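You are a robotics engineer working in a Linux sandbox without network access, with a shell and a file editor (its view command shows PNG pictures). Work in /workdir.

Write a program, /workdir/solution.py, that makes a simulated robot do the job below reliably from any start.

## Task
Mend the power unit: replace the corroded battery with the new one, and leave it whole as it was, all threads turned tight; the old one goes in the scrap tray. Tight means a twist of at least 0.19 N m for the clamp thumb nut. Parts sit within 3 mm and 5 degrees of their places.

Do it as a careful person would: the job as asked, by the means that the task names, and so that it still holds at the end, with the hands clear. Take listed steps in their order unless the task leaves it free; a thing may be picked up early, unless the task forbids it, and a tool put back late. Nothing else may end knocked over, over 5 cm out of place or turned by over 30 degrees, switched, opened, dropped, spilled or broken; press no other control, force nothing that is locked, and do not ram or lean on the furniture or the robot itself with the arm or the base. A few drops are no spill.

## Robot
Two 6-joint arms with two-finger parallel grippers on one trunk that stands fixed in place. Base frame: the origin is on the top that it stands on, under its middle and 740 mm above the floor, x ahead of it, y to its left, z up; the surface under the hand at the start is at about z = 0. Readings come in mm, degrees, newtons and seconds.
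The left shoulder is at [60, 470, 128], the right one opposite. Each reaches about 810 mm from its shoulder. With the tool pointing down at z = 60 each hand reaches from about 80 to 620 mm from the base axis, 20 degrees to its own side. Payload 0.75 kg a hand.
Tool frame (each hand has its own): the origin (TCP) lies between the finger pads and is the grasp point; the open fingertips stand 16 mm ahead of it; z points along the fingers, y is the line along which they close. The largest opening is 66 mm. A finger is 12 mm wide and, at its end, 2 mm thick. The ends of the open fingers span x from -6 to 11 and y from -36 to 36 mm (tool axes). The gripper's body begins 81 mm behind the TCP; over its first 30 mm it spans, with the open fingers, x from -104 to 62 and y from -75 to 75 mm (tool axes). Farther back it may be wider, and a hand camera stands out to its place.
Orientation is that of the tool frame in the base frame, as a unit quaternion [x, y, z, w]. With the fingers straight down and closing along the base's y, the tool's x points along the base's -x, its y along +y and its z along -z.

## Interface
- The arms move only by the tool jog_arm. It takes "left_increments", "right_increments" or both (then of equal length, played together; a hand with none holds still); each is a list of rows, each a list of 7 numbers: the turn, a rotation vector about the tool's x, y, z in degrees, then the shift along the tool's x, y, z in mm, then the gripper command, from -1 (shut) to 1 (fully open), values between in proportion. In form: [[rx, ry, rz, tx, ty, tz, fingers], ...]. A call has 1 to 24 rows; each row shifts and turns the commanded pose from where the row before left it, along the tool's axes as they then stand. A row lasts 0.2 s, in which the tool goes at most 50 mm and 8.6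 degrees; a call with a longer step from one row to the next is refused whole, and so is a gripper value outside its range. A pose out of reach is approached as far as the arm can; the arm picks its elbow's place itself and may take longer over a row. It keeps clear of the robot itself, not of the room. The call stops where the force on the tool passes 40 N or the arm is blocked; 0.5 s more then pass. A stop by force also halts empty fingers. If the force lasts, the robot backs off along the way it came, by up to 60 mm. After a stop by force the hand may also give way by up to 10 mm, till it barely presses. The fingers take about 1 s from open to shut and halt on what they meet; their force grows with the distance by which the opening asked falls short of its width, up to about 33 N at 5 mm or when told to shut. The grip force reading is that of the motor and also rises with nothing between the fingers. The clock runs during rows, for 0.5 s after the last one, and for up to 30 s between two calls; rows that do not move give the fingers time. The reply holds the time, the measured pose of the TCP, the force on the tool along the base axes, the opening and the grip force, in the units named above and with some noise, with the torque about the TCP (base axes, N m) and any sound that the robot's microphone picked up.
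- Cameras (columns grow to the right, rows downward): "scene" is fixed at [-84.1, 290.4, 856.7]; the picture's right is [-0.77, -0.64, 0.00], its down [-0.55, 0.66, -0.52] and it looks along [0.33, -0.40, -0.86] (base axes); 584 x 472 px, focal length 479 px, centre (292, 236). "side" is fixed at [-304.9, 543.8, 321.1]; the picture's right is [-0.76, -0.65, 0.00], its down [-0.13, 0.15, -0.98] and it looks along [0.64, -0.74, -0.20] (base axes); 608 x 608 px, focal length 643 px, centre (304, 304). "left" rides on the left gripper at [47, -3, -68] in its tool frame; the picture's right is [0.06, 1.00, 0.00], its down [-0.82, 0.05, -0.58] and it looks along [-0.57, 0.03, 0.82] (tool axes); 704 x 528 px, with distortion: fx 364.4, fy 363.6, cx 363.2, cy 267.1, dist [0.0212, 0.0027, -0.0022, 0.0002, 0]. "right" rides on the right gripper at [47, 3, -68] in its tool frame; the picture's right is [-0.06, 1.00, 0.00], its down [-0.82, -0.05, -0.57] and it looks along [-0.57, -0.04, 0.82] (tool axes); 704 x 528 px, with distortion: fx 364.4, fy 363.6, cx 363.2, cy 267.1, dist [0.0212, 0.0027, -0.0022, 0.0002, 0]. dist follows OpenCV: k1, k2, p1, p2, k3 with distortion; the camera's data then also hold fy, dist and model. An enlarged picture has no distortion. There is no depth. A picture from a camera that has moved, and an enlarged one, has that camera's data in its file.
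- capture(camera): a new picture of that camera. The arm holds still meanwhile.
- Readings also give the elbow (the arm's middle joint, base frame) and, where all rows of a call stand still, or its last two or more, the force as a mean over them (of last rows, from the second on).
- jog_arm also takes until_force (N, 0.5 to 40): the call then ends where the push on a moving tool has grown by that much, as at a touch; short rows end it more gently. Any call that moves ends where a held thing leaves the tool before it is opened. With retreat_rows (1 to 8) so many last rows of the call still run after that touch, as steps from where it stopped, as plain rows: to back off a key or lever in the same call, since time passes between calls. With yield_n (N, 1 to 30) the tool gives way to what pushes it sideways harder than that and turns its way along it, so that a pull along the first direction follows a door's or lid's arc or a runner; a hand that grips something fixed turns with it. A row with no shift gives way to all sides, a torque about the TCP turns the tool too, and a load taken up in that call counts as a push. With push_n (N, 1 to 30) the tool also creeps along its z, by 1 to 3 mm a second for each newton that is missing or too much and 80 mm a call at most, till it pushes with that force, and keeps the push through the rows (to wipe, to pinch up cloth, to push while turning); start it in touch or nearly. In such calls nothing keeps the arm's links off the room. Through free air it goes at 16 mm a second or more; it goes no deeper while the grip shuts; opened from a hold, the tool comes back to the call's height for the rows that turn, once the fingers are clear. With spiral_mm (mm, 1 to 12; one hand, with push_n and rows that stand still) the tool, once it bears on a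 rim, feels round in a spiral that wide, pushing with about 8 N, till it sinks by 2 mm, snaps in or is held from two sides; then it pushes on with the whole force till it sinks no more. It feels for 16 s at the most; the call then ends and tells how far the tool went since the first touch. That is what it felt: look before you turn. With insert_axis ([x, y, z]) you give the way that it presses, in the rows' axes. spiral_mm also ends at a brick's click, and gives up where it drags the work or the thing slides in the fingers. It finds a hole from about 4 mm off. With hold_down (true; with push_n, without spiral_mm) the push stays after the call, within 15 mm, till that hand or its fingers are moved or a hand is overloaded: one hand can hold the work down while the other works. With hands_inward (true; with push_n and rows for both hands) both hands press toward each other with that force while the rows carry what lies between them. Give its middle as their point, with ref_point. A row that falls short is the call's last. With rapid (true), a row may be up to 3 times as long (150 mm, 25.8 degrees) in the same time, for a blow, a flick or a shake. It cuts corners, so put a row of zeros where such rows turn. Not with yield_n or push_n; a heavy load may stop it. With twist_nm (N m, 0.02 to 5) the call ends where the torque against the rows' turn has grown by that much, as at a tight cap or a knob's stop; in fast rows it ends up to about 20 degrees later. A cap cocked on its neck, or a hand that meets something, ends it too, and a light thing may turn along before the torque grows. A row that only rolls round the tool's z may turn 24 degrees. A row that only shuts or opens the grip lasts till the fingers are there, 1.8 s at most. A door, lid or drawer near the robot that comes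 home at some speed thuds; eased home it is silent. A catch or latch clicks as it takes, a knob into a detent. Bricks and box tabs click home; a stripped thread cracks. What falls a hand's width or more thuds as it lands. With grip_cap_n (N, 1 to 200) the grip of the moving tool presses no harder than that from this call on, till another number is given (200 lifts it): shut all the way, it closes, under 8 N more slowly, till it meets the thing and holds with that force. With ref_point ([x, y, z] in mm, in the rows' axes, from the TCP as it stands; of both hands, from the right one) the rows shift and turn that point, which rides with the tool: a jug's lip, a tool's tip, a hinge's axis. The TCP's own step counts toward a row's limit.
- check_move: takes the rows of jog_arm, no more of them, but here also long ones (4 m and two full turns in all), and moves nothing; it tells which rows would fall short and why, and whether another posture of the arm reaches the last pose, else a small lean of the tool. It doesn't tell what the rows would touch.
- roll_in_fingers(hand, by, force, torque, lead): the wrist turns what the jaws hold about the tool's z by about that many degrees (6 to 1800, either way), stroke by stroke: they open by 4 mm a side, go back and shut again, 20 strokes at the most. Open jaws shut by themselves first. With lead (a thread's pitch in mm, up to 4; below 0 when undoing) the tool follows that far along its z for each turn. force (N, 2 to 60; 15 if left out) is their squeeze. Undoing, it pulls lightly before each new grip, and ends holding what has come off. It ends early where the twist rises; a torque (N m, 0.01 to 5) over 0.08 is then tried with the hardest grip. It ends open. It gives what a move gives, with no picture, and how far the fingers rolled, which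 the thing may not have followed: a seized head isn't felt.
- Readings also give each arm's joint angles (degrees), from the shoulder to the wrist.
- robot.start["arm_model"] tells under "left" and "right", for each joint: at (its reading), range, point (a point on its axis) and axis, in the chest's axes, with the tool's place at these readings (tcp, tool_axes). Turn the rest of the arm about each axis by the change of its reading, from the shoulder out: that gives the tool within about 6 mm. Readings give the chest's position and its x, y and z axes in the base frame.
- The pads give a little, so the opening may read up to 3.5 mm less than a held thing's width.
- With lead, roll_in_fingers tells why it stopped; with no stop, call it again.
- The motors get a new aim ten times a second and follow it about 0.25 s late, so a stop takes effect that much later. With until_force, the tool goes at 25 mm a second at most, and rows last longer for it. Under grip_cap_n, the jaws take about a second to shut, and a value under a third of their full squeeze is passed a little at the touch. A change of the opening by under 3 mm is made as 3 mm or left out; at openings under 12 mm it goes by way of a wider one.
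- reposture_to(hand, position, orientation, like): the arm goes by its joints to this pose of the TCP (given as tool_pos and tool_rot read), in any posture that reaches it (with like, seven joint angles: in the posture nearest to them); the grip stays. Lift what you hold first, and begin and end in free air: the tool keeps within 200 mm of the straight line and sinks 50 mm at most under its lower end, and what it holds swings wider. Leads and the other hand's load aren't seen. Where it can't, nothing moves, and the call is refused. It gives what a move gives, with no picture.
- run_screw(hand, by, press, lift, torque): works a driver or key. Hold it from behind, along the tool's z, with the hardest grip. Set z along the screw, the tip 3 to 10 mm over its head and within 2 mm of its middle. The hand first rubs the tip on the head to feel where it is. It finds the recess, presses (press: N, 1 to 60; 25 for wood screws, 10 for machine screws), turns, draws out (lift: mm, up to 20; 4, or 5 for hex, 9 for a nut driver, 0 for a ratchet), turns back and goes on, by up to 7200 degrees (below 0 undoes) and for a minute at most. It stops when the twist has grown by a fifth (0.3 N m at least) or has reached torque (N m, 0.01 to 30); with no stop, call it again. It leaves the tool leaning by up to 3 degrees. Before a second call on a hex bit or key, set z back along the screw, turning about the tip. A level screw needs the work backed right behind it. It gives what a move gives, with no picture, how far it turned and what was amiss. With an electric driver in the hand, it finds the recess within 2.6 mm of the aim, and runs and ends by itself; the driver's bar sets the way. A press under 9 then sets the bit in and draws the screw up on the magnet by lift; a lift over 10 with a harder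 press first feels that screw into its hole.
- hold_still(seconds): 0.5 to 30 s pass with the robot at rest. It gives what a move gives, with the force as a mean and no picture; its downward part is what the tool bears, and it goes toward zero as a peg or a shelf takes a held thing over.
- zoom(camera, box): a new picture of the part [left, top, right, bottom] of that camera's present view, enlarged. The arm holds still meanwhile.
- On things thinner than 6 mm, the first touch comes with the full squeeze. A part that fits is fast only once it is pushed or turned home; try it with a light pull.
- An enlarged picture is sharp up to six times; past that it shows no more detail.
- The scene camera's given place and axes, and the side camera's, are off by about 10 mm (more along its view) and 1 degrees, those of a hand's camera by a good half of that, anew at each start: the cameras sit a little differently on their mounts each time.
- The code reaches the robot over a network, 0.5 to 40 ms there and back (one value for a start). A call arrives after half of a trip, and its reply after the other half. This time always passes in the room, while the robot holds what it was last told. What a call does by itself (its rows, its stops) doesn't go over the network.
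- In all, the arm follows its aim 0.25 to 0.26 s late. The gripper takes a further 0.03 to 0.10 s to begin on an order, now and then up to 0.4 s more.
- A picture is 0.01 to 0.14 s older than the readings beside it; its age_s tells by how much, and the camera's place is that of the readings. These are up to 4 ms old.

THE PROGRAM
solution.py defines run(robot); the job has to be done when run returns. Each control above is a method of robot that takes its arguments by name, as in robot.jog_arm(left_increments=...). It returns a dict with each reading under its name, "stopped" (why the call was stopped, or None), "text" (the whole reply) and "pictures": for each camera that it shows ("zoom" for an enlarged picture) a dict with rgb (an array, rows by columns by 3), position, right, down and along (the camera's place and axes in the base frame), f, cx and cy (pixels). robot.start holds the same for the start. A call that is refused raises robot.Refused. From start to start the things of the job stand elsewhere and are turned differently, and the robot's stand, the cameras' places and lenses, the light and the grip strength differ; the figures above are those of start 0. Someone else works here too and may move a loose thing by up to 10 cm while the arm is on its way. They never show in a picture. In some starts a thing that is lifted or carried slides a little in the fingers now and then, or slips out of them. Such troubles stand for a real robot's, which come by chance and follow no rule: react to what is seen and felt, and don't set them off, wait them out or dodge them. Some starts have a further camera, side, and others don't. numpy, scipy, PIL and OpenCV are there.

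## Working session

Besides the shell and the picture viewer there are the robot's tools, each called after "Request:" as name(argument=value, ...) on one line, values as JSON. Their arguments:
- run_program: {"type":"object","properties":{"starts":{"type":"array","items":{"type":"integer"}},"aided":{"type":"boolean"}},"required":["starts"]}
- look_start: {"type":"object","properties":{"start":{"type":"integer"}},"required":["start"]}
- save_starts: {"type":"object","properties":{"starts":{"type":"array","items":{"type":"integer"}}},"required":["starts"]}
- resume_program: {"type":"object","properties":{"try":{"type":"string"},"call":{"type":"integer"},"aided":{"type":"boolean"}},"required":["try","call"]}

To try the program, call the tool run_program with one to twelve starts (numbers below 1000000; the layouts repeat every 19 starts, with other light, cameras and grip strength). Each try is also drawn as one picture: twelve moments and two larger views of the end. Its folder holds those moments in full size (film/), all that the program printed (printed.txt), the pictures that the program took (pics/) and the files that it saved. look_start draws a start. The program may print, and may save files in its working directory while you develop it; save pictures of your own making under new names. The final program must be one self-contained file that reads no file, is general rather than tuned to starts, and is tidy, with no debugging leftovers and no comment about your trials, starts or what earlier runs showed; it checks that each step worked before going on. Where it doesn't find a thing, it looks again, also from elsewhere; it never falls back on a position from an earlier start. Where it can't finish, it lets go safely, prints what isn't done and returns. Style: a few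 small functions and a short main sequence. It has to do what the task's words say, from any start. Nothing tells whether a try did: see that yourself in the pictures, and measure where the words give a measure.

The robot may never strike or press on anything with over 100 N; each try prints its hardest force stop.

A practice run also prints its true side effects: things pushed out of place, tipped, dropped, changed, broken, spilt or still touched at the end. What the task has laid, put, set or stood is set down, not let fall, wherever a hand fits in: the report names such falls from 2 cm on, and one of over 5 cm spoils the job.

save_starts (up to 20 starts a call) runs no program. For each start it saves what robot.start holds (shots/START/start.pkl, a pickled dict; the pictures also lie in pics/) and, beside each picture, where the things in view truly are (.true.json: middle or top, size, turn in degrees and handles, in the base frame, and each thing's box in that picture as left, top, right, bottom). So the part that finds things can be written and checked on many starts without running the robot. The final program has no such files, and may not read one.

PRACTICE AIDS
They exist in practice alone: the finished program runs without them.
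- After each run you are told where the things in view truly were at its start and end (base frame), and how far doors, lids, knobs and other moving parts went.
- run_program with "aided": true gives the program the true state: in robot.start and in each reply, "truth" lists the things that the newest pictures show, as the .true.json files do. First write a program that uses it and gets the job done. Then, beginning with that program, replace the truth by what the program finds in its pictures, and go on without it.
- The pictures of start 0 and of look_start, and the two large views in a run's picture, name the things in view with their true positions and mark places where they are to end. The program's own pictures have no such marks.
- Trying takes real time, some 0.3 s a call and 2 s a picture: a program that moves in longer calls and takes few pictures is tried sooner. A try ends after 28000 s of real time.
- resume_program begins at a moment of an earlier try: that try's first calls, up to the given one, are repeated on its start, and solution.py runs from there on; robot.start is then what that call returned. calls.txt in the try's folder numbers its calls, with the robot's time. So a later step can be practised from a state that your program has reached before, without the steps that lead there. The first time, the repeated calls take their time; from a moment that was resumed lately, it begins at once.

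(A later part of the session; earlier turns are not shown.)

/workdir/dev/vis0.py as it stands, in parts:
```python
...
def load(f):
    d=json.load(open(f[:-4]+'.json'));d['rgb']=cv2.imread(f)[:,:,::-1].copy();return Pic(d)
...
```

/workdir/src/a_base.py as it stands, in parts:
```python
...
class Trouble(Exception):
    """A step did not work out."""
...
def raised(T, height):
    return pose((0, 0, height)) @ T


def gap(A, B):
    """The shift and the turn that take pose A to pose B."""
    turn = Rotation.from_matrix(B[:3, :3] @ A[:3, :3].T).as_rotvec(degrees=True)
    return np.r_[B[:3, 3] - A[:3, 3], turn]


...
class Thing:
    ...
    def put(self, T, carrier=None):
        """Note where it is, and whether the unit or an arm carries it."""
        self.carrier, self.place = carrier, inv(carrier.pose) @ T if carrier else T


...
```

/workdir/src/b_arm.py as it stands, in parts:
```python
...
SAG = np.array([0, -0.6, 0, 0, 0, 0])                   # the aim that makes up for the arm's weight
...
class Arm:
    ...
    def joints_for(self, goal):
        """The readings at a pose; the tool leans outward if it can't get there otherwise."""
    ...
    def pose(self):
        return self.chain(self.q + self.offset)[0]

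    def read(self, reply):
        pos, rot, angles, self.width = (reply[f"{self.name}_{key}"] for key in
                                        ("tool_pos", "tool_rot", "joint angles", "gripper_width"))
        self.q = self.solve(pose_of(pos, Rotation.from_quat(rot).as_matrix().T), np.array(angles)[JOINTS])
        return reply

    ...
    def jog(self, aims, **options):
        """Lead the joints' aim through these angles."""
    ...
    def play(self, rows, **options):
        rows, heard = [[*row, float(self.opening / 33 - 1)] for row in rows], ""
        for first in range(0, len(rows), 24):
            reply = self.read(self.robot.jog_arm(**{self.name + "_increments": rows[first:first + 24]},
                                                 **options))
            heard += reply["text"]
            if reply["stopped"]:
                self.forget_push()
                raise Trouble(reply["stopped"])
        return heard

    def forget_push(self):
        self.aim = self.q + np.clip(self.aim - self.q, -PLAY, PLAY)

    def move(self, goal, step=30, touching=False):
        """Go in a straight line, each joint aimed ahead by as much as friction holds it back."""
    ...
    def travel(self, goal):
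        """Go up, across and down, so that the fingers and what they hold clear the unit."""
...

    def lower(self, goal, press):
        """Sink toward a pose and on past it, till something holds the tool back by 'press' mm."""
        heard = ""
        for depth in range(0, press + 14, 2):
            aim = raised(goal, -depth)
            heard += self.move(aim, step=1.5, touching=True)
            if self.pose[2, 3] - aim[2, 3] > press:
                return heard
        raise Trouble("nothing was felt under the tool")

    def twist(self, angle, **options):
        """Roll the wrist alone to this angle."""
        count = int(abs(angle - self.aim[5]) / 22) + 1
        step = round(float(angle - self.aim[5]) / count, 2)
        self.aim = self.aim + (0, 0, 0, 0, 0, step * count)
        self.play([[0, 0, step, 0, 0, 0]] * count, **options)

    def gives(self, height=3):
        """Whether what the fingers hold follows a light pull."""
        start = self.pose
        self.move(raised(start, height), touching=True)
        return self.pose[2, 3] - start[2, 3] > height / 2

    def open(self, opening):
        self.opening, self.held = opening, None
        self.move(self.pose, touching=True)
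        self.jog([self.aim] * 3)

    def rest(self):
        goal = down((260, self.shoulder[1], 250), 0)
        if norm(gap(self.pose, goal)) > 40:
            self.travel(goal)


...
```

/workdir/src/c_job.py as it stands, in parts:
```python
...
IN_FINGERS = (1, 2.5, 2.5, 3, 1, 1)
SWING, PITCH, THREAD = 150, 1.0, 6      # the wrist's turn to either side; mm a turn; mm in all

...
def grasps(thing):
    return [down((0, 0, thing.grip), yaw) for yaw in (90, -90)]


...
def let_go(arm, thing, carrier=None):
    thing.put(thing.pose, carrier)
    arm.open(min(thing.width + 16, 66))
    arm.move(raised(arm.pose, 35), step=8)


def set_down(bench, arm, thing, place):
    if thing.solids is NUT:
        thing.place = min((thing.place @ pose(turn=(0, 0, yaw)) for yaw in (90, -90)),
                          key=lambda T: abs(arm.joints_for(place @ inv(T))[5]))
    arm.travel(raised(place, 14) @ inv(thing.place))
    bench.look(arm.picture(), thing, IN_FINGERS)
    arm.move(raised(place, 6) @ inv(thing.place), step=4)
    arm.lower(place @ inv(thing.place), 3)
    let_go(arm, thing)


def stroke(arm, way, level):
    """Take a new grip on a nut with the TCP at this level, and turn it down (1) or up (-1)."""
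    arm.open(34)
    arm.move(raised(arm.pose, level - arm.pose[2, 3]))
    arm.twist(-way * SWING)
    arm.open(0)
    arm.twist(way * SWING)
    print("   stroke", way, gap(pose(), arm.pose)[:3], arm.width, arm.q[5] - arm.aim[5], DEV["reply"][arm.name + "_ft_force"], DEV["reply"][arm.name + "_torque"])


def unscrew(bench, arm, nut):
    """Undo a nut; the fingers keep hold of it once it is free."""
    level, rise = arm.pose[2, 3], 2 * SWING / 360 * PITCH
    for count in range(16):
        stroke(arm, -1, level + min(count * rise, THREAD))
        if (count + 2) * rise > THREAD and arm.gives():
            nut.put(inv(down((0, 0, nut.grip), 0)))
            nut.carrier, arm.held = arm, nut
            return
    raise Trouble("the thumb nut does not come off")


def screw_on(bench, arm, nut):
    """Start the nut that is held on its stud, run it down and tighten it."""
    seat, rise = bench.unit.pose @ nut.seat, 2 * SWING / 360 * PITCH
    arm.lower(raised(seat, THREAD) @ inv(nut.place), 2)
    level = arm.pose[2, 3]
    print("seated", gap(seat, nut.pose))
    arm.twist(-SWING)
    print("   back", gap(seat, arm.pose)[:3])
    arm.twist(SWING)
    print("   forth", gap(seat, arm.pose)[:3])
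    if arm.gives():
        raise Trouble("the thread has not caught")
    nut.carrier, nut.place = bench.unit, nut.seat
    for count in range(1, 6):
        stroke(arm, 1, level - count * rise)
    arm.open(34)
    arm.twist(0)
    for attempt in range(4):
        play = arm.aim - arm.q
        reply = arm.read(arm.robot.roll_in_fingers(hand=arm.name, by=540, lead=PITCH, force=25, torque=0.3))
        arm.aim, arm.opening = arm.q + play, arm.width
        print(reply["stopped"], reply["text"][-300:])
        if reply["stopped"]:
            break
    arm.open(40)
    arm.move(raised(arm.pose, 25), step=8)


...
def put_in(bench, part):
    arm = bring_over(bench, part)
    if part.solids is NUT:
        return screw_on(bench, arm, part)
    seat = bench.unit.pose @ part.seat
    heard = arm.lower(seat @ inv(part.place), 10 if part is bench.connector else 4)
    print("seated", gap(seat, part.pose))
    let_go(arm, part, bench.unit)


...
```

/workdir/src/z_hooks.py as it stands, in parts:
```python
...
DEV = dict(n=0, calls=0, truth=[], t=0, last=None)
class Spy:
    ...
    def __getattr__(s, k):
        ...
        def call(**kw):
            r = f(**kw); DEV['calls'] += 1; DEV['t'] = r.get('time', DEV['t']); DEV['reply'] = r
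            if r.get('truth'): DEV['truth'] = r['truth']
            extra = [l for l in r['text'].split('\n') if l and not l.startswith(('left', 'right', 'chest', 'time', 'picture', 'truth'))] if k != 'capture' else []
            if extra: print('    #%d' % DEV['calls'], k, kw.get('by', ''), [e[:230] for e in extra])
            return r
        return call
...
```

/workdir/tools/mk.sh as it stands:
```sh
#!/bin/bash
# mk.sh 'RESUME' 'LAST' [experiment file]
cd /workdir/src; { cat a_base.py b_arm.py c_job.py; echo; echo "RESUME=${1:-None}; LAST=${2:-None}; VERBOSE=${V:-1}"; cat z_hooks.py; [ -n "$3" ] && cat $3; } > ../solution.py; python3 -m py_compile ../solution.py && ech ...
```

```bash
cd /workdir; cat runs/$(ls runs | tail -1)/printed.txt
```

```text
== nut0 call 107 t 0 cpu 0
   place thumb nut [ -67.9 -169.3    0. ] 0.2 s
  L001 #112 power uni q0.92 d [ 3.5 -1.3  0.9 -0.1 -0.  -0.3] at [221.4 -82.    0.5   0.   -0.1  -0.7] [241 -50  39]y-90t0
   settle right 4 [-0.5 -0.7 -1.1 -0.2  0.2  0.2]
  L002 #118 power uni q0.91 d [-2.2 -0.6 -0.7 -0.1 -0.   0.1] at [219.2 -82.6  -0.2  -0.1  -0.1  -0.5] [241 -50  39]y-90t0
   settle right 2 [-0.1  0.6 -0.7  0.  -0.4  0.1]
   stroke -1 [ 218.6 -150.8   88.4] 22.9 0.8655813765423943 [3.6, 0.6, 0.1] [0.13, 0.1, -0.01]
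   stroke -1 [ 219.  -150.    90.1] 22.9 0.9320154279807866 [2.4, 0.1, -0.2] [0.2, 0.03, -0.01]
   stroke -1 [ 219.3 -150.    88.9] 23.3 0.20451122639641994 [1.7, 0.5, -0.7] [0.1, 0.05, 0.01]
   stroke -1 [ 218.8 -150.6   92.8] 23.7 0.4044420082219631 [3.2, 3.3, -0.5] [0.05, 0.17, 0.01]
   stroke -1 [ 218.7 -150.6   91.9] 22.9 0.4617764314349415 [0.0, -0.5, 0.5] [0.05, 0.15, -0.01]
   stroke -1 [ 219.3 -149.8   94.3] 22.9 0.6095429390393576 [3.4, 4.4, -1.4] [0.05, 0.11, 0.01]
   stroke -1 [ 219.  -150.3   92.4] 23.7 0.5869337795427043 [1.2, 0.6, -0.1] [0.11, 0.17, 0.01]
   stroke -1 [ 218.1 -150.5   95.6] 23.7 0.4482963791777479 [0.9, -0.3, 0.0] [-0.11, 0.06, 0.0]
   stroke -1 [ 218.2 -151.    91.8] 22.9 0.5836635339696556 [0.3, 0.3, -0.8] [0.03, -0.02, 0.02]
   stroke -1 [ 217.2 -151.5   95.8] 23.3 0.5604806221583374 [0.4, -0.2, 0.2] [0.06, -0.01, -0.02]
   stroke -1 [ 209.  -156.4   91.3] 22.9 0.5709755968960053 [-6.5, -7.5, 14.2] [-0.01, 0.14, -0.11]
   stroke -1 [ 201.5 -158.7   94.9] 22.9 0.8125853338515867 [-8.8, -8.4, 6.7] [0.1, -0.06, -0.09]
  L003 #213 thumb nut q0.53 d [-5.   0.2  0.  -0.   0.  -0. ] at [ 203.  -162.4   93.4   -5.6   -3.6 -144.8] [207 -18  75]y-93t0 [ 197 -159  100]y-145t6
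  L004 #216 thumb nut q0.52 d [ 0.  -0.2 -0.  -0.   0.  -0. ] at [ 149.6 -249.9   14.9    0.2   -0.1   -0.4] [207 -18  75]y-93t0 [ 141 -246   22]y89t2
   lower [ 0.4 -0.1 -1.7  0.4 -0.2  0.2] F [-1.7, -5.7, 25.6]
== nut1 call 224 t 334.6 cpu 2
   place thumb nut [-79.2 132.6  90. ] 0.0 s
  L005 #229 power uni q0.78 d [-12.1  -4.6   0.4   0.1   0.4  -3. ] at [207.1 -87.1   0.2   0.    0.3  -3.5] [232 -58  39]y-93t0
   settle right 3 [-0.2  0.5 -0.5  0.4  0.  -0.2]
  L006 #234 power uni q0.85 d [-0.  -1.   0.1 -0.  -0.3 -0. ] at [207.  -88.    0.2  -0.   -0.   -3.6] [232 -58  39]y-93t0
   settle right 3 [ 0.1  0.2 -1.2 -0.1 -0.  -0. ]
   stroke -1 [214.1 -18.2  89. ] 22.6 1.418385983934229 [4.0, 8.5, -3.6] [0.08, 0.08, -0.05]
   stroke -1 [214.7 -15.7  89.7] 22.9 1.3135007922172406 [1.3, 6.9, -3.9] [-0.03, 0.05, 0.02]
   stroke -1 [214.7 -14.3  89.3] 22.9 1.0903302318731107 [1.2, 3.5, -1.5] [-0.11, 0.08, -0.02]
   stroke -1 [214.1 -12.   91.6] 22.2 0.7851595377273384 [2.0, 5.7, -4.8] [0.04, -0.06, -0.07]
   stroke -1 [213.7 -12.4  90.4] 22.6 0.8770492908927849 [0.1, 1.5, 2.4] [0.01, 0.13, -0.03]
   stroke -1 [212.7 -11.9  91.5] 22.9 1.132680615906139 [0.9, 4.3, -0.3] [0.07, 0.08, -0.03]
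   stroke -1 [212.  -12.6  94.8] 22.9 1.2696515739119434 [0.4, -0.2, 0.4] [-0.07, 0.2, -0.04]
   stroke -1 [211.8 -12.9  92. ] 22.9 1.0396679326267702 [0.0, 0.2, -0.5] [-0.04, 0.16, -0.02]
   stroke -1 [211.2 -13.   90.9] 22.9 0.6983915030898231 [-2.1, -3.4, 0.0] [0.19, 0.01, -0.01]
   stroke -1 [211.6 -12.7  95.7] 22.9 0.8471020549674222 [1.0, 2.7, 0.1] [-0.16, 0.09, 0.03]
   stroke -1 [210.3 -13.8  92.2] 23.7 0.8860653090888775 [-1.0, -1.5, 4.7] [-0.2, 0.03, 0.03]
   stroke -1 [210.2 -14.8  94.6] 23.7 0.9848017818817709 [0.9, -0.4, -0.1] [-0.01, 0.02, -0.02]
   stroke -1 [208.7 -15.4  90.8] 22.9 1.0311554862107357 [-0.3, -1.0, 0.2] [0.15, -0.01, 0.0]
   stroke -1 [208.2 -16.1  94.9] 22.9 0.5593446336914667 [-0.7, 0.1, 0.6] [0.1, -0.02, -0.01]
    #350 jog_arm  ['stopped in row 7 (right hand): the held thing left the tool; the commanded pose is now the measured one']
trouble: stopped in row 7 (right hand): the held thing left the tool; the commanded pose is now the measured one
TROUBLE stopped in row 7 (right hand): the held thing left the tool; the commanded pose is now the measured one call 350
  File "solution.py", line 859, in persist
    return step()
  File "solution.py", line 872, in <lambda>
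    ("nut0", lambda: take_out(bench, bench.nuts[0])), ("nut1", lambda: take_out(bench, bench.nuts[1])),
                                                                       ~~~~~~~~^^^^^^^^^^^^^^^^^^^^^^
  File "solution.py", line 805, in take_out
    unscrew(bench, arm, part)
    ~~~~~~~^^^^^^^^^^^^^^^^^^
  File "solution.py", line 764, in unscrew
    stroke(arm, -1, level + min(count * rise, THREAD))
    ~~~~~~^^^^^^^^^^^^^^^^^^^^^^^^^^^^^^^^^^^^^^^^^^^^

== end call 350
```

```bash
cd /workdir; python3 - <<'EOF'
s=open('src/z_hooks.py').read()
s=s.replace("""            if r.get('truth'): DEV['truth'] = r['truth']
""","""            if r.get('truth'): DEV['truth'] = r['truth']
            if k != 'capture':
                with open('log.pkl', 'ab') as fh: pickle.dump((DEV['calls'], k, kw, {a: b for a, b in r.items() if a not in ('pictures', 'text')}), fh)
""")
open('src/z_hooks.py','w').write(s)
EOF
cat > src/x1.py <<'EOF'
def experiment(bench):
    arm = bench.arms[0]; r = bench.robot; nut = bench.nuts[0]
    def say(tag):
        rep = DEV['reply']
        print('%-10s' % tag, gap(bench.unit.pose, arm.pose)[:3], 'w', arm.width, 'aim-q', (arm.aim - arm.q).round(2).tolist(), 'F', rep['right_ft_force'], rep.get('right_mean force'), 't', rep['time'])
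    arm.open(34); arm.travel(raised(nut.pose @ grasps(nut)[0], 45)); say('start')
    q0 = arm.q.copy()
    for j, amp in ((1, 0.25), (2, 0.1), (0, 0.05)):
        arm.jog([arm.q.copy()]); say('neutral'); base = arm.aim.copy()
        for k in (1, 2, 3, 4, 5, 6, 4, 2, 0, -1, -2, -3, -4, -5, -6, -3, 0):
            arm.jog([base + np.eye(6)[j] * k * amp] * 3); say('j%d %+.2f dq %+.2f' % (j, k * amp, arm.q[j] - base[j]))
    for d in (2, -2):
        arm.move(raised(arm.pose, d)); say('move %d' % d)
        arm.twist(150); say('twist'); arm.twist(-150); say('twist'); arm.jog([arm.aim] * 20); say('wait')
    arm.jog([arm.q.copy()]); say('neutral')
    arm.twist(150); say('twist'); arm.twist(-150); say('twist'); arm.jog([arm.aim] * 20); say('wait')
EOF
tools/mk.sh '("017_start0","nut0")' None x1.py
```

```text
built
```

Request:
resume_program(try="017_start0", call=107)

```text
start 0: the program ran to its end; ended at 256 s after 70 calls; force stops 0; side effects: none; picture: runs/022_start0/film.png
truly, at the start (base frame, mm): new battery middle [218.0, 176.0, 28.0], turned 94.0 degrees; battery clamp bar middle [213.0, -80.0, 64.0], turned -90.0 degrees; clamp thumb nut middle [213.0, -12.0, 75.0], turned -90.0 degrees; clamp thumb nut middle [213.0, -148.0, 75.0], turned -90.0 degrees; battery connector middle [242.0, -80.0, 72.0], turned -90.0 degrees; corroded battery middle [213.0, -80.0, 35.0], turned -90.0 degrees; scrap tray top [251.0, -340.0, 4.0], turned -90.0 degrees; lock power unit middle [241.0, -50.0, 39.0], turned -90.0 degrees; leaflet middle [501.0, -3.0, 133.0], turned -98.0 degrees; scrap tray middle [251.0, -340.0, 15.0], turned -90.0 degrees
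truly, at the end (base frame, mm): new battery middle [122.0, -67.0, 28.0], turned -90.0 degrees; battery clamp bar middle [212.0, -80.0, 64.0], turned -90.0 degrees; clamp thumb nut middle [213.0, -12.0, 75.0], turned -90.0 degrees; clamp thumb nut middle [212.0, -148.0, 75.0], turned -90.0 degrees; battery connector middle [131.0, -173.0, 13.0], turned -89.0 degrees; corroded battery middle [212.0, -80.0, 35.0], turned -90.0 degrees; scrap tray top [251.0, -340.0, 4.0], turned -90.0 degrees; lock power unit middle [241.0, -50.0, 39.0], turned -90.0 degrees; scrap tray middle [251.0, -340.0, 15.0], turned -90.0 degrees; leaflet middle [501.0, -3.0, 133.0], turned -98.0 degrees; terminal block middle [586.0, 530.0, 8.0], turned -83.0 degrees; sealed screw tub middle [646.0, 430.0, 32.0], turned -86.0 degrees
 w 33.7 aim-q [0.01, -0.05, 0.54, -0.06, -0.35, 0.2] F [-0.2, -1.3, -1.3] [-0.55, -0.46, -0.72] t 213.4
j0 -0.10 dq -0.05 [  2.5 -63.3 145.5] w 33.7 aim-q [-0.05, -0.06, 0.57, -0.06, -0.38, 0.19] F [0.3, 0.6, -0.1] [-0.73, -0.6, -0.56] t 214.6
j0 -0.15 dq -0.20 [  3.3 -63.9 145.3] w 33.7 aim-q [0.05, -0.06, 0.53, -0.06, -0.34, 0.19] F [-0.1, 0.2, -0.4] [-0.05, 0.01, 0.1] t 215.7
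j0 -0.20 dq -0.22 [  3.4 -63.9 145.4] w 33.7 aim-q [0.02, -0.06, 0.55, -0.06, -0.36, 0.2] F [-1.9, -0.8, -1.2] [-0.92, -0.73, -1.33] t 216.8
j0 -0.25 dq -0.41 [  4.6 -64.2 145.5] w 33.7 aim-q [0.16, -0.11, 0.63, -0.05, -0.4, 0.22] F [0.1, 0.4, -1.0] [-0.19, 0.2, -0.47] t 217.9
j0 -0.30 dq -0.41 [  4.6 -64.2 145.5] w 33.7 aim-q [0.11, -0.11, 0.63, -0.05, -0.4, 0.22] F [-0.2, 0.4, -0.4] [-0.05, 0.2, -0.32] t 219.0
j0 -0.15 dq -0.41 [  4.6 -64.2 145.6] w 33.7 aim-q [0.26, -0.1, 0.65, -0.05, -0.42, 0.22] F [-1.0, -1.8, -1.1] [-0.6, -1.75, -1.06] t 220.2
j0 +0.00 dq -0.36 [  4.4 -64.  145.7] w 33.7 aim-q [0.36, -0.11, 0.68, -0.05, -0.44, 0.18] F [0.0, -2.0, -0.7] [0.01, -0.53, -0.68] t 221.3
move 2     [  5.2 -62.7 149.5] w 33.7 aim-q [0.09, -0.85, 0.14, -0.1, 0.1, 0.08] F [-0.6, -0.2, -2.1] None t 222.0
twist      [  5.1 -62.7 151.1] w 33.7 aim-q [0.06, -0.77, 0.35, -0.08, -0.23, 1.07] F [-0.2, 0.9, -0.9] None t 224.1
twist      [  5.5 -62.9 151.9] w 33.7 aim-q [0.13, -0.7, 0.43, -0.09, -0.28, -0.62] F [1.1, 1.7, -0.1] None t 227.4
wait       [  5.6 -62.6 152.5] w 33.7 aim-q [0.16, -0.69, 0.53, -0.16, -0.33, -0.21] F [1.3, 2.0, -1.4] [0.93, 1.45, -0.53] t 232.0
move -2    [  5.6 -62.  151.8] w 33.7 aim-q [0.09, 0.76, 0.23, -0.1, -0.17, 0.08] F [-1.0, -2.0, 1.3] None t 232.7
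twist      [  6.3 -61.8 149.8] w 33.7 aim-q [0.09, 0.57, 0.08, 0.06, 0.12, 0.7] F [-0.3, -1.9, -0.2] None t 236.0
twist      [  6.7 -61.9 149.5] w 33.7 aim-q [0.16, 0.47, 0.15, 0.06, 0.06, -0.51] F [0.2, 0.8, 1.8] None t 239.3
wait       [  6.4 -61.8 149. ] w 33.7 aim-q [0.1, 0.44, 0.08, 0.06, 0.14, -0.19] F [0.2, 0.2, 0.7] [0.22, 0.2, 1.11] t 243.9
neutral    [  7.1 -62.  149.3] w 33.7 aim-q [0.11, -0.02, 0.08, 0.01, -0.07, 0.1] F [-0.6, -2.3, -1.7] None t 244.6
twist      [  7.5 -61.4 149.8] w 33.7 aim-q [0.17, -0.04, 0.21, -0.12, -0.04, 0.72] F [-0.2, 1.2, 0.1] None t 247.9
twist      [  8.3 -61.2 150. ] w 33.7 aim-q [0.22, 0.0, 0.18, -0.0, 0.15, -0.61] F [-0.3, -0.6, 0.4] None t 251.2
wait       [  8.2 -61.2 149.8] w 33.7 aim-q [0.25, -0.06, 0.23, -0.07, 0.05, 0.01] F [-0.5, 0.0, 0.7] [0.24, 0.43, 0.29] t 255.8
```

```bash
cd /workdir; cat runs/$(ls runs | tail -1)/printed.txt
```

```text
start      [ -1.6 -67.1 135.3] w 33.7 aim-q [-0.09, 0.85, -0.07, -0.06, 0.07, -0.08] F [-1.6, -3.3, -1.5] None t 161.8
neutral    [ -0.3 -66.3 137.6] w 33.7 aim-q [0.16, -0.02, 0.48, -0.06, -0.33, 0.15] F [-1.3, -3.0, -1.9] None t 162.6
j1 +0.25 dq +0.03 [ -0.2 -66.2 137.8] w 33.7 aim-q [0.17, 0.22, 0.54, -0.06, -0.38, 0.15] F [-1.0, 0.0, 0.0] [-0.15, 0.01, 0.27] t 163.7
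j1 +0.50 dq +0.06 [ -0.5 -65.8 137.8] w 33.7 aim-q [0.1, 0.44, 0.57, -0.05, -0.38, 0.25] F [-1.4, -0.9, 0.6] [-0.81, -1.07, 0.31] t 164.8
j1 +0.75 dq +0.06 [ -0.5 -65.8 137.7] w 33.7 aim-q [0.1, 0.69, 0.56, -0.06, -0.36, 0.09] F [-0.4, -1.3, 0.5] [-0.92, -0.97, 1.12] t 165.9
j1 +1.00 dq +0.48 [ -0.5 -66.1 135. ] w 33.7 aim-q [0.09, 0.52, 0.53, 0.01, -0.42, 0.15] F [-0.5, -2.3, 0.1] [-1.21, -2.72, -0.72] t 167.1
j1 +1.25 dq +0.60 [ -0.5 -66.1 134.4] w 33.7 aim-q [0.1, 0.65, 0.57, -0.03, -0.46, 0.25] F [-0.8, -1.5, 0.6] [-0.74, -1.42, 0.76] t 168.2
j1 +1.50 dq +0.99 [ -0.3 -65.7 131.9] w 33.7 aim-q [0.1, 0.51, 0.55, -0.0, -0.3, 0.1] F [-1.7, -2.8, -1.0] [-0.88, -2.03, -0.02] t 169.3
j1 +1.00 dq +1.03 [ -0.4 -65.6 131.8] w 33.7 aim-q [0.14, -0.03, 0.6, -0.15, -0.37, 0.18] F [1.3, 1.0, 0.3] [0.12, 0.66, 0.11] t 170.4
j1 +0.50 dq +0.99 [ -0.4 -65.6 132. ] w 33.7 aim-q [0.08, -0.49, 0.58, -0.0, -0.32, 0.16] F [-0.1, 0.4, -1.5] [-0.04, -0.04, -1.17] t 171.6
j1 +0.00 dq +1.03 [ -0.3 -65.6 132. ] w 33.7 aim-q [0.16, -1.03, 0.64, -0.14, -0.42, 0.27] F [1.4, 3.8, -0.7] [1.21, 1.92, -0.72] t 172.7
j1 -0.25 dq +0.97 [ -0.3 -65.5 132.4] w 33.7 aim-q [0.14, -1.22, 0.62, -0.11, -0.35, 0.17] F [0.4, 1.4, -1.5] [0.79, 1.31, -1.89] t 173.8
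j1 -0.50 dq +0.62 [ -0.2 -66.  134.3] w 33.7 aim-q [0.19, -1.12, 0.58, -0.13, -0.41, 0.38] F [1.4, 3.2, -0.7] [1.37, 1.88, -1.32] t 174.9
j1 -0.75 dq +0.61 [ -0.2 -66.  134.6] w 33.7 aim-q [0.19, -1.36, 0.62, -0.13, -0.47, 0.37] F [1.1, 0.8, -2.5] [1.07, 2.48, -1.24] t 176.1
j1 -1.00 dq +0.29 [ -0.1 -66.  136.4] w 33.7 aim-q [0.21, -1.29, 0.57, -0.13, -0.38, 0.38] F [1.8, 2.8, -0.1] [1.31, 2.43, -1.2] t 177.2
j1 -1.25 dq -0.00 [ -0.5 -65.9 138.4] w 33.7 aim-q [0.16, -1.25, 0.62, -0.16, -0.45, 0.25] F [1.8, 3.7, -0.1] [1.39, 2.98, -1.15] t 178.3
j1 -1.50 dq -0.08 [ -0.2 -65.9 139.1] w 33.7 aim-q [0.18, -1.42, 0.66, -0.12, -0.47, 0.33] F [-0.5, 0.6, -2.7] [0.58, 1.84, -2.24] t 179.4
j1 -0.75 dq -0.13 [ -0.2 -66.  139.6] w 33.7 aim-q [0.19, -0.62, 0.71, -0.12, -0.55, 0.26] F [0.6, 1.1, -1.0] [0.94, 2.08, -0.77] t 180.5
j1 +0.00 dq -0.13 [ -0.2 -66.1 139.4] w 33.7 aim-q [0.2, 0.13, 0.66, -0.12, -0.51, 0.27] F [0.6, 1.8, 2.2] [0.99, 2.05, 1.26] t 181.7
neutral    [  0.2 -66.2 140.6] w 33.7 aim-q [0.06, 0.04, 0.19, 0.01, -0.24, 0.12] F [-1.8, -1.6, -1.1] None t 182.4
j2 +0.10 dq -0.20 [  1.  -66.5 140.5] w 33.7 aim-q [0.2, 0.02, 0.3, 0.01, -0.23, 0.26] F [-1.2, -0.8, -1.2] [-0.98, -1.59, -1.15] t 183.5
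j2 +0.20 dq -0.22 [  1.1 -66.5 140.6] w 33.7 aim-q [0.21, 0.01, 0.42, 0.02, -0.26, 0.27] F [-0.4, -1.3, -0.4] [-0.38, -0.67, -0.68] t 184.6
j2 +0.30 dq -0.24 [  1.1 -66.5 140.7] w 33.7 aim-q [0.21, 0.02, 0.54, 0.02, -0.27, 0.27] F [1.3, 1.7, 0.7] [0.14, 0.83, 0.35] t 185.8
j2 +0.40 dq -0.21 [  1.  -66.5 140.6] w 33.7 aim-q [0.2, 0.02, 0.61, 0.01, -0.25, 0.26] F [1.0, 0.4, 0.7] [0.78, 0.8, 0.71] t 186.9
j2 +0.50 dq -0.23 [  0.6 -66.4 140.6] w 33.7 aim-q [0.22, -0.0, 0.73, -0.14, -0.32, 0.15] F [-0.4, -0.7, -0.4] [-0.03, -0.01, -0.16] t 188.0
j2 +0.60 dq -0.20 [  0.6 -66.5 140.5] w 33.7 aim-q [0.23, 0.01, 0.8, -0.14, -0.3, 0.16] F [0.3, 0.9, 0.9] [-0.01, 0.86, 0.08] t 189.1
j2 +0.40 dq -0.16 [  0.  -66.7 140.7] w 33.7 aim-q [0.09, 0.07, 0.56, -0.03, -0.35, 0.16] F [-0.6, -0.2, -0.4] [-0.32, -0.82, -0.53] t 190.2
j2 +0.20 dq -0.17 [  0.1 -66.7 140.8] w 33.7 aim-q [0.09, 0.08, 0.37, -0.03, -0.37, 0.16] F [-0.5, -0.2, 0.0] [-0.38, -0.36, -0.57] t 191.4
j2 +0.00 dq -0.29 [  0.2 -66.3 141.2] w 33.7 aim-q [0.15, 0.04, 0.29, -0.13, -0.43, 0.24] F [-1.1, -2.7, -2.3] [-1.43, -2.59, -1.43] t 192.5
j2 -0.10 dq -0.32 [  0.6 -66.  141.5] w 33.7 aim-q [0.23, 0.07, 0.22, -0.2, -0.34, 0.33] F [-0.1, -0.2, 0.4] [0.41, -0.13, -0.26] t 193.6
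j2 -0.20 dq -0.43 [  0.7 -65.8 141.7] w 33.7 aim-q [0.16, 0.02, 0.23, -0.1, -0.43, 0.23] F [0.2, -1.0, -1.1] [-0.12, -0.96, -1.08] t 194.7
j2 -0.30 dq -0.41 [  0.8 -65.7 142. ] w 33.7 aim-q [0.15, 0.07, 0.11, -0.06, -0.35, 0.21] F [-0.9, -0.7, -0.5] [-0.63, -1.51, -1.36] t 195.8
j2 -0.40 dq -0.72 [  1.5 -64.3 143.3] w 33.7 aim-q [0.17, 0.03, 0.32, -0.09, -0.37, 0.23] F [-2.1, -2.0, -2.5] [-1.27, -2.14, -1.95] t 197.0
j2 -0.50 dq -0.83 [  1.7 -64.  144.2] w 33.7 aim-q [0.2, 0.09, 0.33, -0.16, -0.4, 0.27] F [-1.8, -2.2, -1.2] [-1.39, -2.68, -1.75] t 198.1
j2 -0.60 dq -0.98 [  1.9 -63.6 144.5] w 33.7 aim-q [0.15, 0.02, 0.38, -0.05, -0.51, 0.19] F [-1.5, -2.5, -2.0] [-1.57, -2.29, -2.02] t 199.2
j2 -0.30 dq -1.01 [  2.  -63.6 144.6] w 33.7 aim-q [0.16, 0.02, 0.71, -0.05, -0.53, 0.2] F [-1.1, 0.4, 0.5] [-0.19, -0.15, 0.3] t 200.3
j2 +0.00 dq -0.64 [  1.7 -64.7 143. ] w 33.7 aim-q [0.22, 0.05, 0.64, -0.1, -0.31, 0.12] F [1.8, 2.1, 0.9] [0.84, 2.08, 1.69] t 201.5
neutral    [  2.2 -65.  143.4] w 33.7 aim-q [0.09, 0.02, 0.05, 0.01, -0.08, 0.09] F [-0.8, -1.8, -1.4] None t 202.2
j0 +0.05 dq -0.06 [  2.2 -64.6 143.5] w 33.7 aim-q [0.11, -0.03, 0.14, 0.0, -0.11, 0.05] F [-0.8, -1.7, -0.9] [-1.52, -1.96, -1.25] t 203.3
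j0 +0.10 dq -0.11 [  2.4 -64.3 144. ] w 33.7 aim-q [0.21, 0.02, 0.18, -0.07, -0.06, 0.11] F [-1.0, -1.9, -1.7] [-1.71, -1.85, -1.88] t 204.4
j0 +0.15 dq -0.09 [  2.3 -64.2 144.3] w 33.7 aim-q [0.24, 0.03, 0.23, -0.07, -0.11, 0.09] F [-0.8, -2.6, -1.6] [-0.68, -1.97, -1.97] t 205.6
j0 +0.20 dq -0.07 [  2.3 -64.  144.5] w 33.7 aim-q [0.27, 0.01, 0.29, -0.07, -0.16, 0.07] F [-0.3, -1.5, -1.7] [-1.07, -1.91, -1.62] t 206.7
j0 +0.25 dq -0.06 [  2.3 -63.9 144.7] w 33.7 aim-q [0.31, -0.0, 0.34, -0.06, -0.2, 0.22] F [-0.8, -1.1, -1.1] [-0.87, -1.63, -1.72] t 207.8
j0 +0.30 dq -0.03 [  2.2 -63.6 145. ] w 33.7 aim-q [0.33, -0.01, 0.41, -0.06, -0.26, 0.18] F [-0.2, -0.5, -0.2] [-0.46, -1.12, -1.33] t 208.9
j0 +0.20 dq -0.02 [  2.2 -63.5 145.2] w 33.7 aim-q [0.22, -0.02, 0.46, -0.06, -0.3, 0.17] F [-0.2, -1.1, -0.1] [-0.51, -0.57, -0.66] t 210.1
j0 +0.10 dq -0.03 [  2.3 -63.4 145.3] w 33.7 aim-q [0.13, -0.04, 0.5, -0.06, -0.33, 0.18] F [0.7, -1.2, -1.8] [-0.61, -0.86, -0.64] t 211.2
j0 +0.00 dq -0.04 [  2.4 -63.4 145.4] w 33.7 aim-q [0.04, -0.04, 0.53, -0.06, -0.35, 0.19] F [-0.9, -0.1, -1.4] [-0.7, -0.69, -1.04] t 212.3
j0 -0.05 dq -0.06 [  2.5 -63.4 145.4] w 33.7 aim-q [0.01, -0.05, 0.54, -0.06, -0.35, 0.2] F [-0.2, -1.3, -1.3] [-0.55, -0.46, -0.72] t 213.4
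j0 -0.10 dq -0.05 [  2.5 -63.3 145.5] w 33.7 aim-q [-0.05, -0.06, 0.57, -0.06, -0.38, 0.19] F [0.3, 0.6, -0.1] [-0.73, -0.6, -0.56] t 214.6
j0 -0.15 dq -0.20 [  3.3 -63.9 145.3] w 33.7 aim-q [0.05, -0.06, 0.53, -0.06, -0.34, 0.19] F [-0.1, 0.2, -0.4] [-0.05, 0.01, 0.1] t 215.7
j0 -0.20 dq -0.22 [  3.4 -63.9 145.4] w 33.7 aim-q [0.02, -0.06, 0.55, -0.06, -0.36, 0.2] F [-1.9, -0.8, -1.2] [-0.92, -0.73, -1.33] t 216.8
j0 -0.25 dq -0.41 [  4.6 -64.2 145.5] w 33.7 aim-q [0.16, -0.11, 0.63, -0.05, -0.4, 0.22] F [0.1, 0.4, -1.0] [-0.19, 0.2, -0.47] t 217.9
j0 -0.30 dq -0.41 [  4.6 -64.2 145.5] w 33.7 aim-q [0.11, -0.11, 0.63, -0.05, -0.4, 0.22] F [-0.2, 0.4, -0.4] [-0.05, 0.2, -0.32] t 219.0
j0 -0.15 dq -0.41 [  4.6 -64.2 145.6] w 33.7 aim-q [0.26, -0.1, 0.65, -0.05, -0.42, 0.22] F [-1.0, -1.8, -1.1] [-0.6, -1.75, -1.06] t 220.2
j0 +0.00 dq -0.36 [  4.4 -64.  145.7] w 33.7 aim-q [0.36, -0.11, 0.68, -0.05, -0.44, 0.18] F [0.0, -2.0, -0.7] [0.01, -0.53, -0.68] t 221.3
move 2     [  5.2 -62.7 149.5] w 33.7 aim-q [0.09, -0.85, 0.14, -0.1, 0.1, 0.08] F [-0.6, -0.2, -2.1] None t 222.0
twist      [  5.1 -62.7 151.1] w 33.7 aim-q [0.06, -0.77, 0.35, -0.08, -0.23, 1.07] F [-0.2, 0.9, -0.9] None t 224.1
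twist      [  5.5 -62.9 151.9] w 33.7 aim-q [0.13, -0.7, 0.43, -0.09, -0.28, -0.62] F [1.1, 1.7, -0.1] None t 227.4
wait       [  5.6 -62.6 152.5] w 33.7 aim-q [0.16, -0.69, 0.53, -0.16, -0.33, -0.21] F [1.3, 2.0, -1.4] [0.93, 1.45, -0.53] t 232.0
move -2    [  5.6 -62.  151.8] w 33.7 aim-q [0.09, 0.76, 0.23, -0.1, -0.17, 0.08] F [-1.0, -2.0, 1.3] None t 232.7
twist      [  6.3 -61.8 149.8] w 33.7 aim-q [0.09, 0.57, 0.08, 0.06, 0.12, 0.7] F [-0.3, -1.9, -0.2] None t 236.0
twist      [  6.7 -61.9 149.5] w 33.7 aim-q [0.16, 0.47, 0.15, 0.06, 0.06, -0.51] F [0.2, 0.8, 1.8] None t 239.3
wait       [  6.4 -61.8 149. ] w 33.7 aim-q [0.1, 0.44, 0.08, 0.06, 0.14, -0.19] F [0.2, 0.2, 0.7] [0.22, 0.2, 1.11] t 243.9
neutral    [  7.1 -62.  149.3] w 33.7 aim-q [0.11, -0.02, 0.08, 0.01, -0.07, 0.1] F [-0.6, -2.3, -1.7] None t 244.6
twist      [  7.5 -61.4 149.8] w 33.7 aim-q [0.17, -0.04, 0.21, -0.12, -0.04, 0.72] F [-0.2, 1.2, 0.1] None t 247.9
twist      [  8.3 -61.2 150. ] w 33.7 aim-q [0.22, 0.0, 0.18, -0.0, 0.15, -0.61] F [-0.3, -0.6, 0.4] None t 251.2
wait       [  8.2 -61.2 149.8] w 33.7 aim-q [0.25, -0.06, 0.23, -0.07, 0.05, 0.01] F [-0.5, 0.0, 0.7] [0.24, 0.43, 0.29] t 255.8
```

```bash
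cd /workdir; python3 - <<'EOF'
s=open('src/b_arm.py').read()
a=s.index('    def lower(self'); b=s.index('    def twist(')
s=s[:a]+'''    def lower(self, goal, force):
        """Sink toward a pose and on past it, till something pushes back with this force."""
        heard, free = "", self.force[2]
        for height in np.arange(self.pose[2, 3] - goal[2, 3] - 2, -12 - force, -2):
            heard += self.move(raised(goal, height), step=1.5, touching=True)
            if self.force[2] > free + force:
                return heard
        raise Trouble("nothing was felt under the tool")

'''+s[b:]
a=s.index('    def gives(self'); b=s.index('    def rest(')
s=s[:a]+'''    def gives(self):
        """Whether what the fingers hold follows a light pull."""
        start, aim = self.pose, self.aim
        for height in range(2, 16, 2):
            self.move(raised(start, height), touching=True)
            print("      pull", height, gap(start, self.pose)[:3], self.force)
            if self.force[2] < -10:
                break
            if self.pose[2, 3] > start[2, 3] + 4:
                return True
        self.jog([aim])
        return False

    def open(self, opening):
        self.opening, self.held = opening, None
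        self.play([[0] * 6] * 3)

'''+s[b:]
s=s.replace('''        pos, rot, angles, self.width = (reply[f"{self.name}_{key}"] for key in
                                        ("tool_pos", "tool_rot", "joint angles", "gripper_width"))
''','''        pos, rot, angles, self.width, self.force = (reply[f"{self.name}_{key}"] for key in (
            "tool_pos", "tool_rot", "joint angles", "gripper_width", "ft_force"))
''')
s=s.replace('''                self.forget_push()
                raise Trouble(reply["stopped"])''','''                self.aim = self.q - SAG
                raise Trouble(reply["stopped"])''')
open('src/b_arm.py','w').write(s)

s=open('src/c_job.py').read()
s=s.replace('''    arm.move(raised(arm.pose, level - arm.pose[2, 3]))
    arm.twist(-way * SWING)''','''    if way * (arm.pose[2, 3] - level) > 2:
        arm.jog([arm.aim + arm.joints_for(raised(arm.pose, -2 * way)) - arm.q])
    arm.twist(-way * SWING)''')
s=s.replace("SWING, PITCH, THREAD = 150","SWING, PITCH, THREAD = 165")
s=s.replace("(count + 2) * rise > THREAD","(count + 1.6) * rise > THREAD")
s=s.replace('''    thing.put(thing.pose, carrier)
    arm.open(''','''    thing.put(thing.pose, carrier)
    arm.move(arm.pose, touching=True)
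    arm.open(''')
s=s.replace("arm.lower(place @ inv(thing.place), 3)","arm.lower(place @ inv(thing.place), 7)")
s=s.replace("arm.lower(raised(seat, THREAD) @ inv(nut.place), 2)","arm.lower(raised(seat, THREAD) @ inv(nut.place), 6)")
s=s.replace("10 if part is bench.connector else 4)","30 if part is bench.connector else 14)")
open('src/c_job.py','w').write(s)
EOF
tools/mk.sh '("017_start0","nut0")' '"old"'
```

```text
built
```

Request:
resume_program(try="017_start0", call=107, aided=true)

```text
start 0: the program ran to its end; ended at 254 s after 55 calls; force stops 0; side effects: pu nut1 is still touched; picture: runs/023_start0/film.png
truly, at the start (base frame, mm): new battery middle [218.0, 176.0, 28.0], turned 94.0 degrees; battery clamp bar middle [213.0, -80.0, 64.0], turned -90.0 degrees; clamp thumb nut middle [213.0, -12.0, 75.0], turned -90.0 degrees; clamp thumb nut middle [213.0, -148.0, 75.0], turned -90.0 degrees; battery connector middle [242.0, -80.0, 72.0], turned -90.0 degrees; corroded battery middle [213.0, -80.0, 35.0], turned -90.0 degrees; scrap tray top [251.0, -340.0, 4.0], turned -90.0 degrees; lock power unit middle [241.0, -50.0, 39.0], turned -90.0 degrees; leaflet middle [501.0, -3.0, 133.0], turned -98.0 degrees; scrap tray middle [251.0, -340.0, 15.0], turned -90.0 degrees
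truly, at the end (base frame, mm): new battery middle [122.0, -67.0, 28.0], turned -90.0 degrees; battery clamp bar middle [213.0, -80.0, 64.0], turned -90.0 degrees; clamp thumb nut middle [213.0, -12.0, 75.0], turned -90.0 degrees; clamp thumb nut middle [141.0, -246.0, 27.0], turned -105.0 degrees; battery connector middle [131.0, -173.0, 13.0], turned -89.0 degrees; corroded battery middle [212.0, -80.0, 35.0], turned -90.0 degrees; scrap tray middle [251.0, -340.0, 15.0], turned -90.0 degrees; lock power unit middle [241.0, -50.0, 39.0], turned -90.0 degrees; terminal block middle [586.0, 530.0, 8.0], turned -83.0 degrees; leaflet middle [501.0, -3.0, 133.0], turned -98.0 degrees; sealed screw tub middle [646.0, 430.0, 32.0], turned -86.0 degrees
== nut0 call 107 t 0 cpu 0
   place thumb nut [ -67.9 -169.3    0. ] 0.1 s
  L001 #111 power uni q0.90 d [ 2.2 -1.5  0.5 -0.  -0.1 -0.2] at [220.1 -82.2   0.1   0.   -0.1  -0.6] [241 -50  39]y-90t0
   settle right 2 [ 0.1 -0.5 -1.3  0.1 -0.1 -0.1]
  L002 #115 power uni q0.92 d [-0.7 -0.3 -0.7 -0.  -0.   0.1] at [219.4 -82.5  -0.7   0.   -0.1  -0.5] [241 -50  39]y-90t0
   settle right 5 [-0.3 -0.6  0.5 -0.1  0.   0.2]
   stroke -1 [ 218.4 -150.8   89.3] 22.9 0.43100101186971074 [-1.7, -4.3, 4.1] [0.2, -0.07, -0.07]
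   stroke -1 [ 218.6 -150.5   89.9] 22.9 0.9411685507681398 [-1.1, -2.1, 8.7] [0.18, 0.0, -0.02]
   stroke -1 [ 219.1 -149.7   89.7] 22.9 0.8851006491054534 [2.1, 1.4, -0.1] [0.13, 0.06, 0.02]
   stroke -1 [ 218.8 -150.3   89.8] 22.9 0.589430833665233 [-0.3, -1.2, 2.0] [0.1, -0.08, 0.0]
   stroke -1 [ 218.6 -150.6   90.9] 23.7 0.5840119881196415 [-1.7, -2.2, 6.4] [0.1, -0.07, -0.01]
   stroke -1 [ 218.4 -150.7   91.9] 23.7 1.0015393631470886 [-1.6, -1.5, 4.5] [0.2, -0.09, -0.07]
      pull 2 [0. 0. 0.] [2.4, 4.0, -13.0]
   stroke -1 [ 218.2 -150.7   92.7] 23.7 0.6469167433656366 [0.4, 0.1, 0.7] [-0.07, 0.02, 0.04]
      pull 2 [ 0.1 -0.4  0.9] [0.6, 1.1, -3.1]
      pull 4 [-0.4 -1.2  3. ] [-0.1, 0.4, -2.9]
      pull 6 [-0.6 -1.8  5.1] [0.3, 1.1, -3.3]
  L003 #159 thumb nut q0.62 d [ 0.7  0.2  0.  -0.   0.   0. ] at [ 216.3 -154.8   98.7   -0.3   -1.  -130.3] [213 -12  75]y-90t0 [ 210 -152  107]y36t1
  L004 #162 thumb nut q0.37 d [-0.3  0.   0.   0.  -0.  -0. ] at [ 149.5 -248.7   18.3    0.9   -0.    -0.5] [213 -12  75]y-90t0 [ 141 -246   27]y-105t1
trouble: the thumb nut is not where it was thought to be
TROUBLE the thumb nut is not where it was thought to be call 162
  File "solution.py", line 866, in persist
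    return step()
  File "solution.py", line 879, in <lambda>
    ("nut0", lambda: take_out(bench, bench.nuts[0])), ("nut1", lambda: take_out(bench, bench.nuts[1])),
                     ~~~~~~~~^^^^^^^^^^^^^^^^^^^^^^
  File "solution.py", line 816, in take_out
    set_down(bench, arm, part, place)
    ~~~~~~~~^^^^^^^^^^^^^^^^^^^^^^^^^
  File "solution.py", line 750, in set_down
    bench.look(arm.picture(), thing, IN_FINGERS)
    ~~~~~~~~~~^^^^^^^^^^^^^^^^^^^^^^^^^^^^^^^^^^

== end call 162
```

```bash
cd /workdir; cat runs/$(ls runs | tail -1)/printed.txt
```

```text
== nut0 call 107 t 0 cpu 0
   place thumb nut [ -67.9 -169.3    0. ] 0.1 s
  L001 #111 power uni q0.90 d [ 2.2 -1.5  0.5 -0.  -0.1 -0.2] at [220.1 -82.2   0.1   0.   -0.1  -0.6] [241 -50  39]y-90t0
   settle right 2 [ 0.1 -0.5 -1.3  0.1 -0.1 -0.1]
  L002 #115 power uni q0.92 d [-0.7 -0.3 -0.7 -0.  -0.   0.1] at [219.4 -82.5  -0.7   0.   -0.1  -0.5] [241 -50  39]y-90t0
   settle right 5 [-0.3 -0.6  0.5 -0.1  0.   0.2]
   stroke -1 [ 218.4 -150.8   89.3] 22.9 0.43100101186971074 [-1.7, -4.3, 4.1] [0.2, -0.07, -0.07]
   stroke -1 [ 218.6 -150.5   89.9] 22.9 0.9411685507681398 [-1.1, -2.1, 8.7] [0.18, 0.0, -0.02]
   stroke -1 [ 219.1 -149.7   89.7] 22.9 0.8851006491054534 [2.1, 1.4, -0.1] [0.13, 0.06, 0.02]
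   stroke -1 [ 218.8 -150.3   89.8] 22.9 0.589430833665233 [-0.3, -1.2, 2.0] [0.1, -0.08, 0.0]
   stroke -1 [ 218.6 -150.6   90.9] 23.7 0.5840119881196415 [-1.7, -2.2, 6.4] [0.1, -0.07, -0.01]
   stroke -1 [ 218.4 -150.7   91.9] 23.7 1.0015393631470886 [-1.6, -1.5, 4.5] [0.2, -0.09, -0.07]
      pull 2 [0. 0. 0.] [2.4, 4.0, -13.0]
   stroke -1 [ 218.2 -150.7   92.7] 23.7 0.6469167433656366 [0.4, 0.1, 0.7] [-0.07, 0.02, 0.04]
      pull 2 [ 0.1 -0.4  0.9] [0.6, 1.1, -3.1]
      pull 4 [-0.4 -1.2  3. ] [-0.1, 0.4, -2.9]
      pull 6 [-0.6 -1.8  5.1] [0.3, 1.1, -3.3]
  L003 #159 thumb nut q0.62 d [ 0.7  0.2  0.  -0.   0.   0. ] at [ 216.3 -154.8   98.7   -0.3   -1.  -130.3] [213 -12  75]y-90t0 [ 210 -152  107]y36t1
  L004 #162 thumb nut q0.37 d [-0.3  0.   0.   0.  -0.  -0. ] at [ 149.5 -248.7   18.3    0.9   -0.    -0.5] [213 -12  75]y-90t0 [ 141 -246   27]y-105t1
trouble: the thumb nut is not where it was thought to be
TROUBLE the thumb nut is not where it was thought to be call 162
  File "solution.py", line 866, in persist
    return step()
  File "solution.py", line 879, in <lambda>
    ("nut0", lambda: take_out(bench, bench.nuts[0])), ("nut1", lambda: take_out(bench, bench.nuts[1])),
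                     ~~~~~~~~^^^^^^^^^^^^^^^^^^^^^^
  File "solution.py", line 816, in take_out
    set_down(bench, arm, part, place)
    ~~~~~~~~^^^^^^^^^^^^^^^^^^^^^^^^^
  File "solution.py", line 750, in set_down
    bench.look(arm.picture(), thing, IN_FINGERS)
    ~~~~~~~~~~^^^^^^^^^^^^^^^^^^^^^^^^^^^^^^^^^^

== end call 162
```

```bash
cd /workdir; python3 - <<'EOF'
import cv2, pickle, numpy as np
ims=[]
for f in ['023_start0/L003','023_start0/L004','021_start0/L003','021_start0/L004']:
    d=pickle.load(open(f'runs/{f}.pkl','rb')); im=cv2.imdecode(d['rgb'],1)[:,:,::-1]; ov=cv2.imread(f'runs/{f}.jpg')
    c=lambda a: cv2.resize(np.ascontiguousarray(a[170:330,270:430]),None,fx=2.2,fy=2.2,interpolation=cv2.INTER_CUBIC)
    ims.append(np.vstack([c(im),c(ov)]))
cv2.imwrite('/tmp/a.png',np.hstack(ims))
EOF
```

```text
(no output)
```

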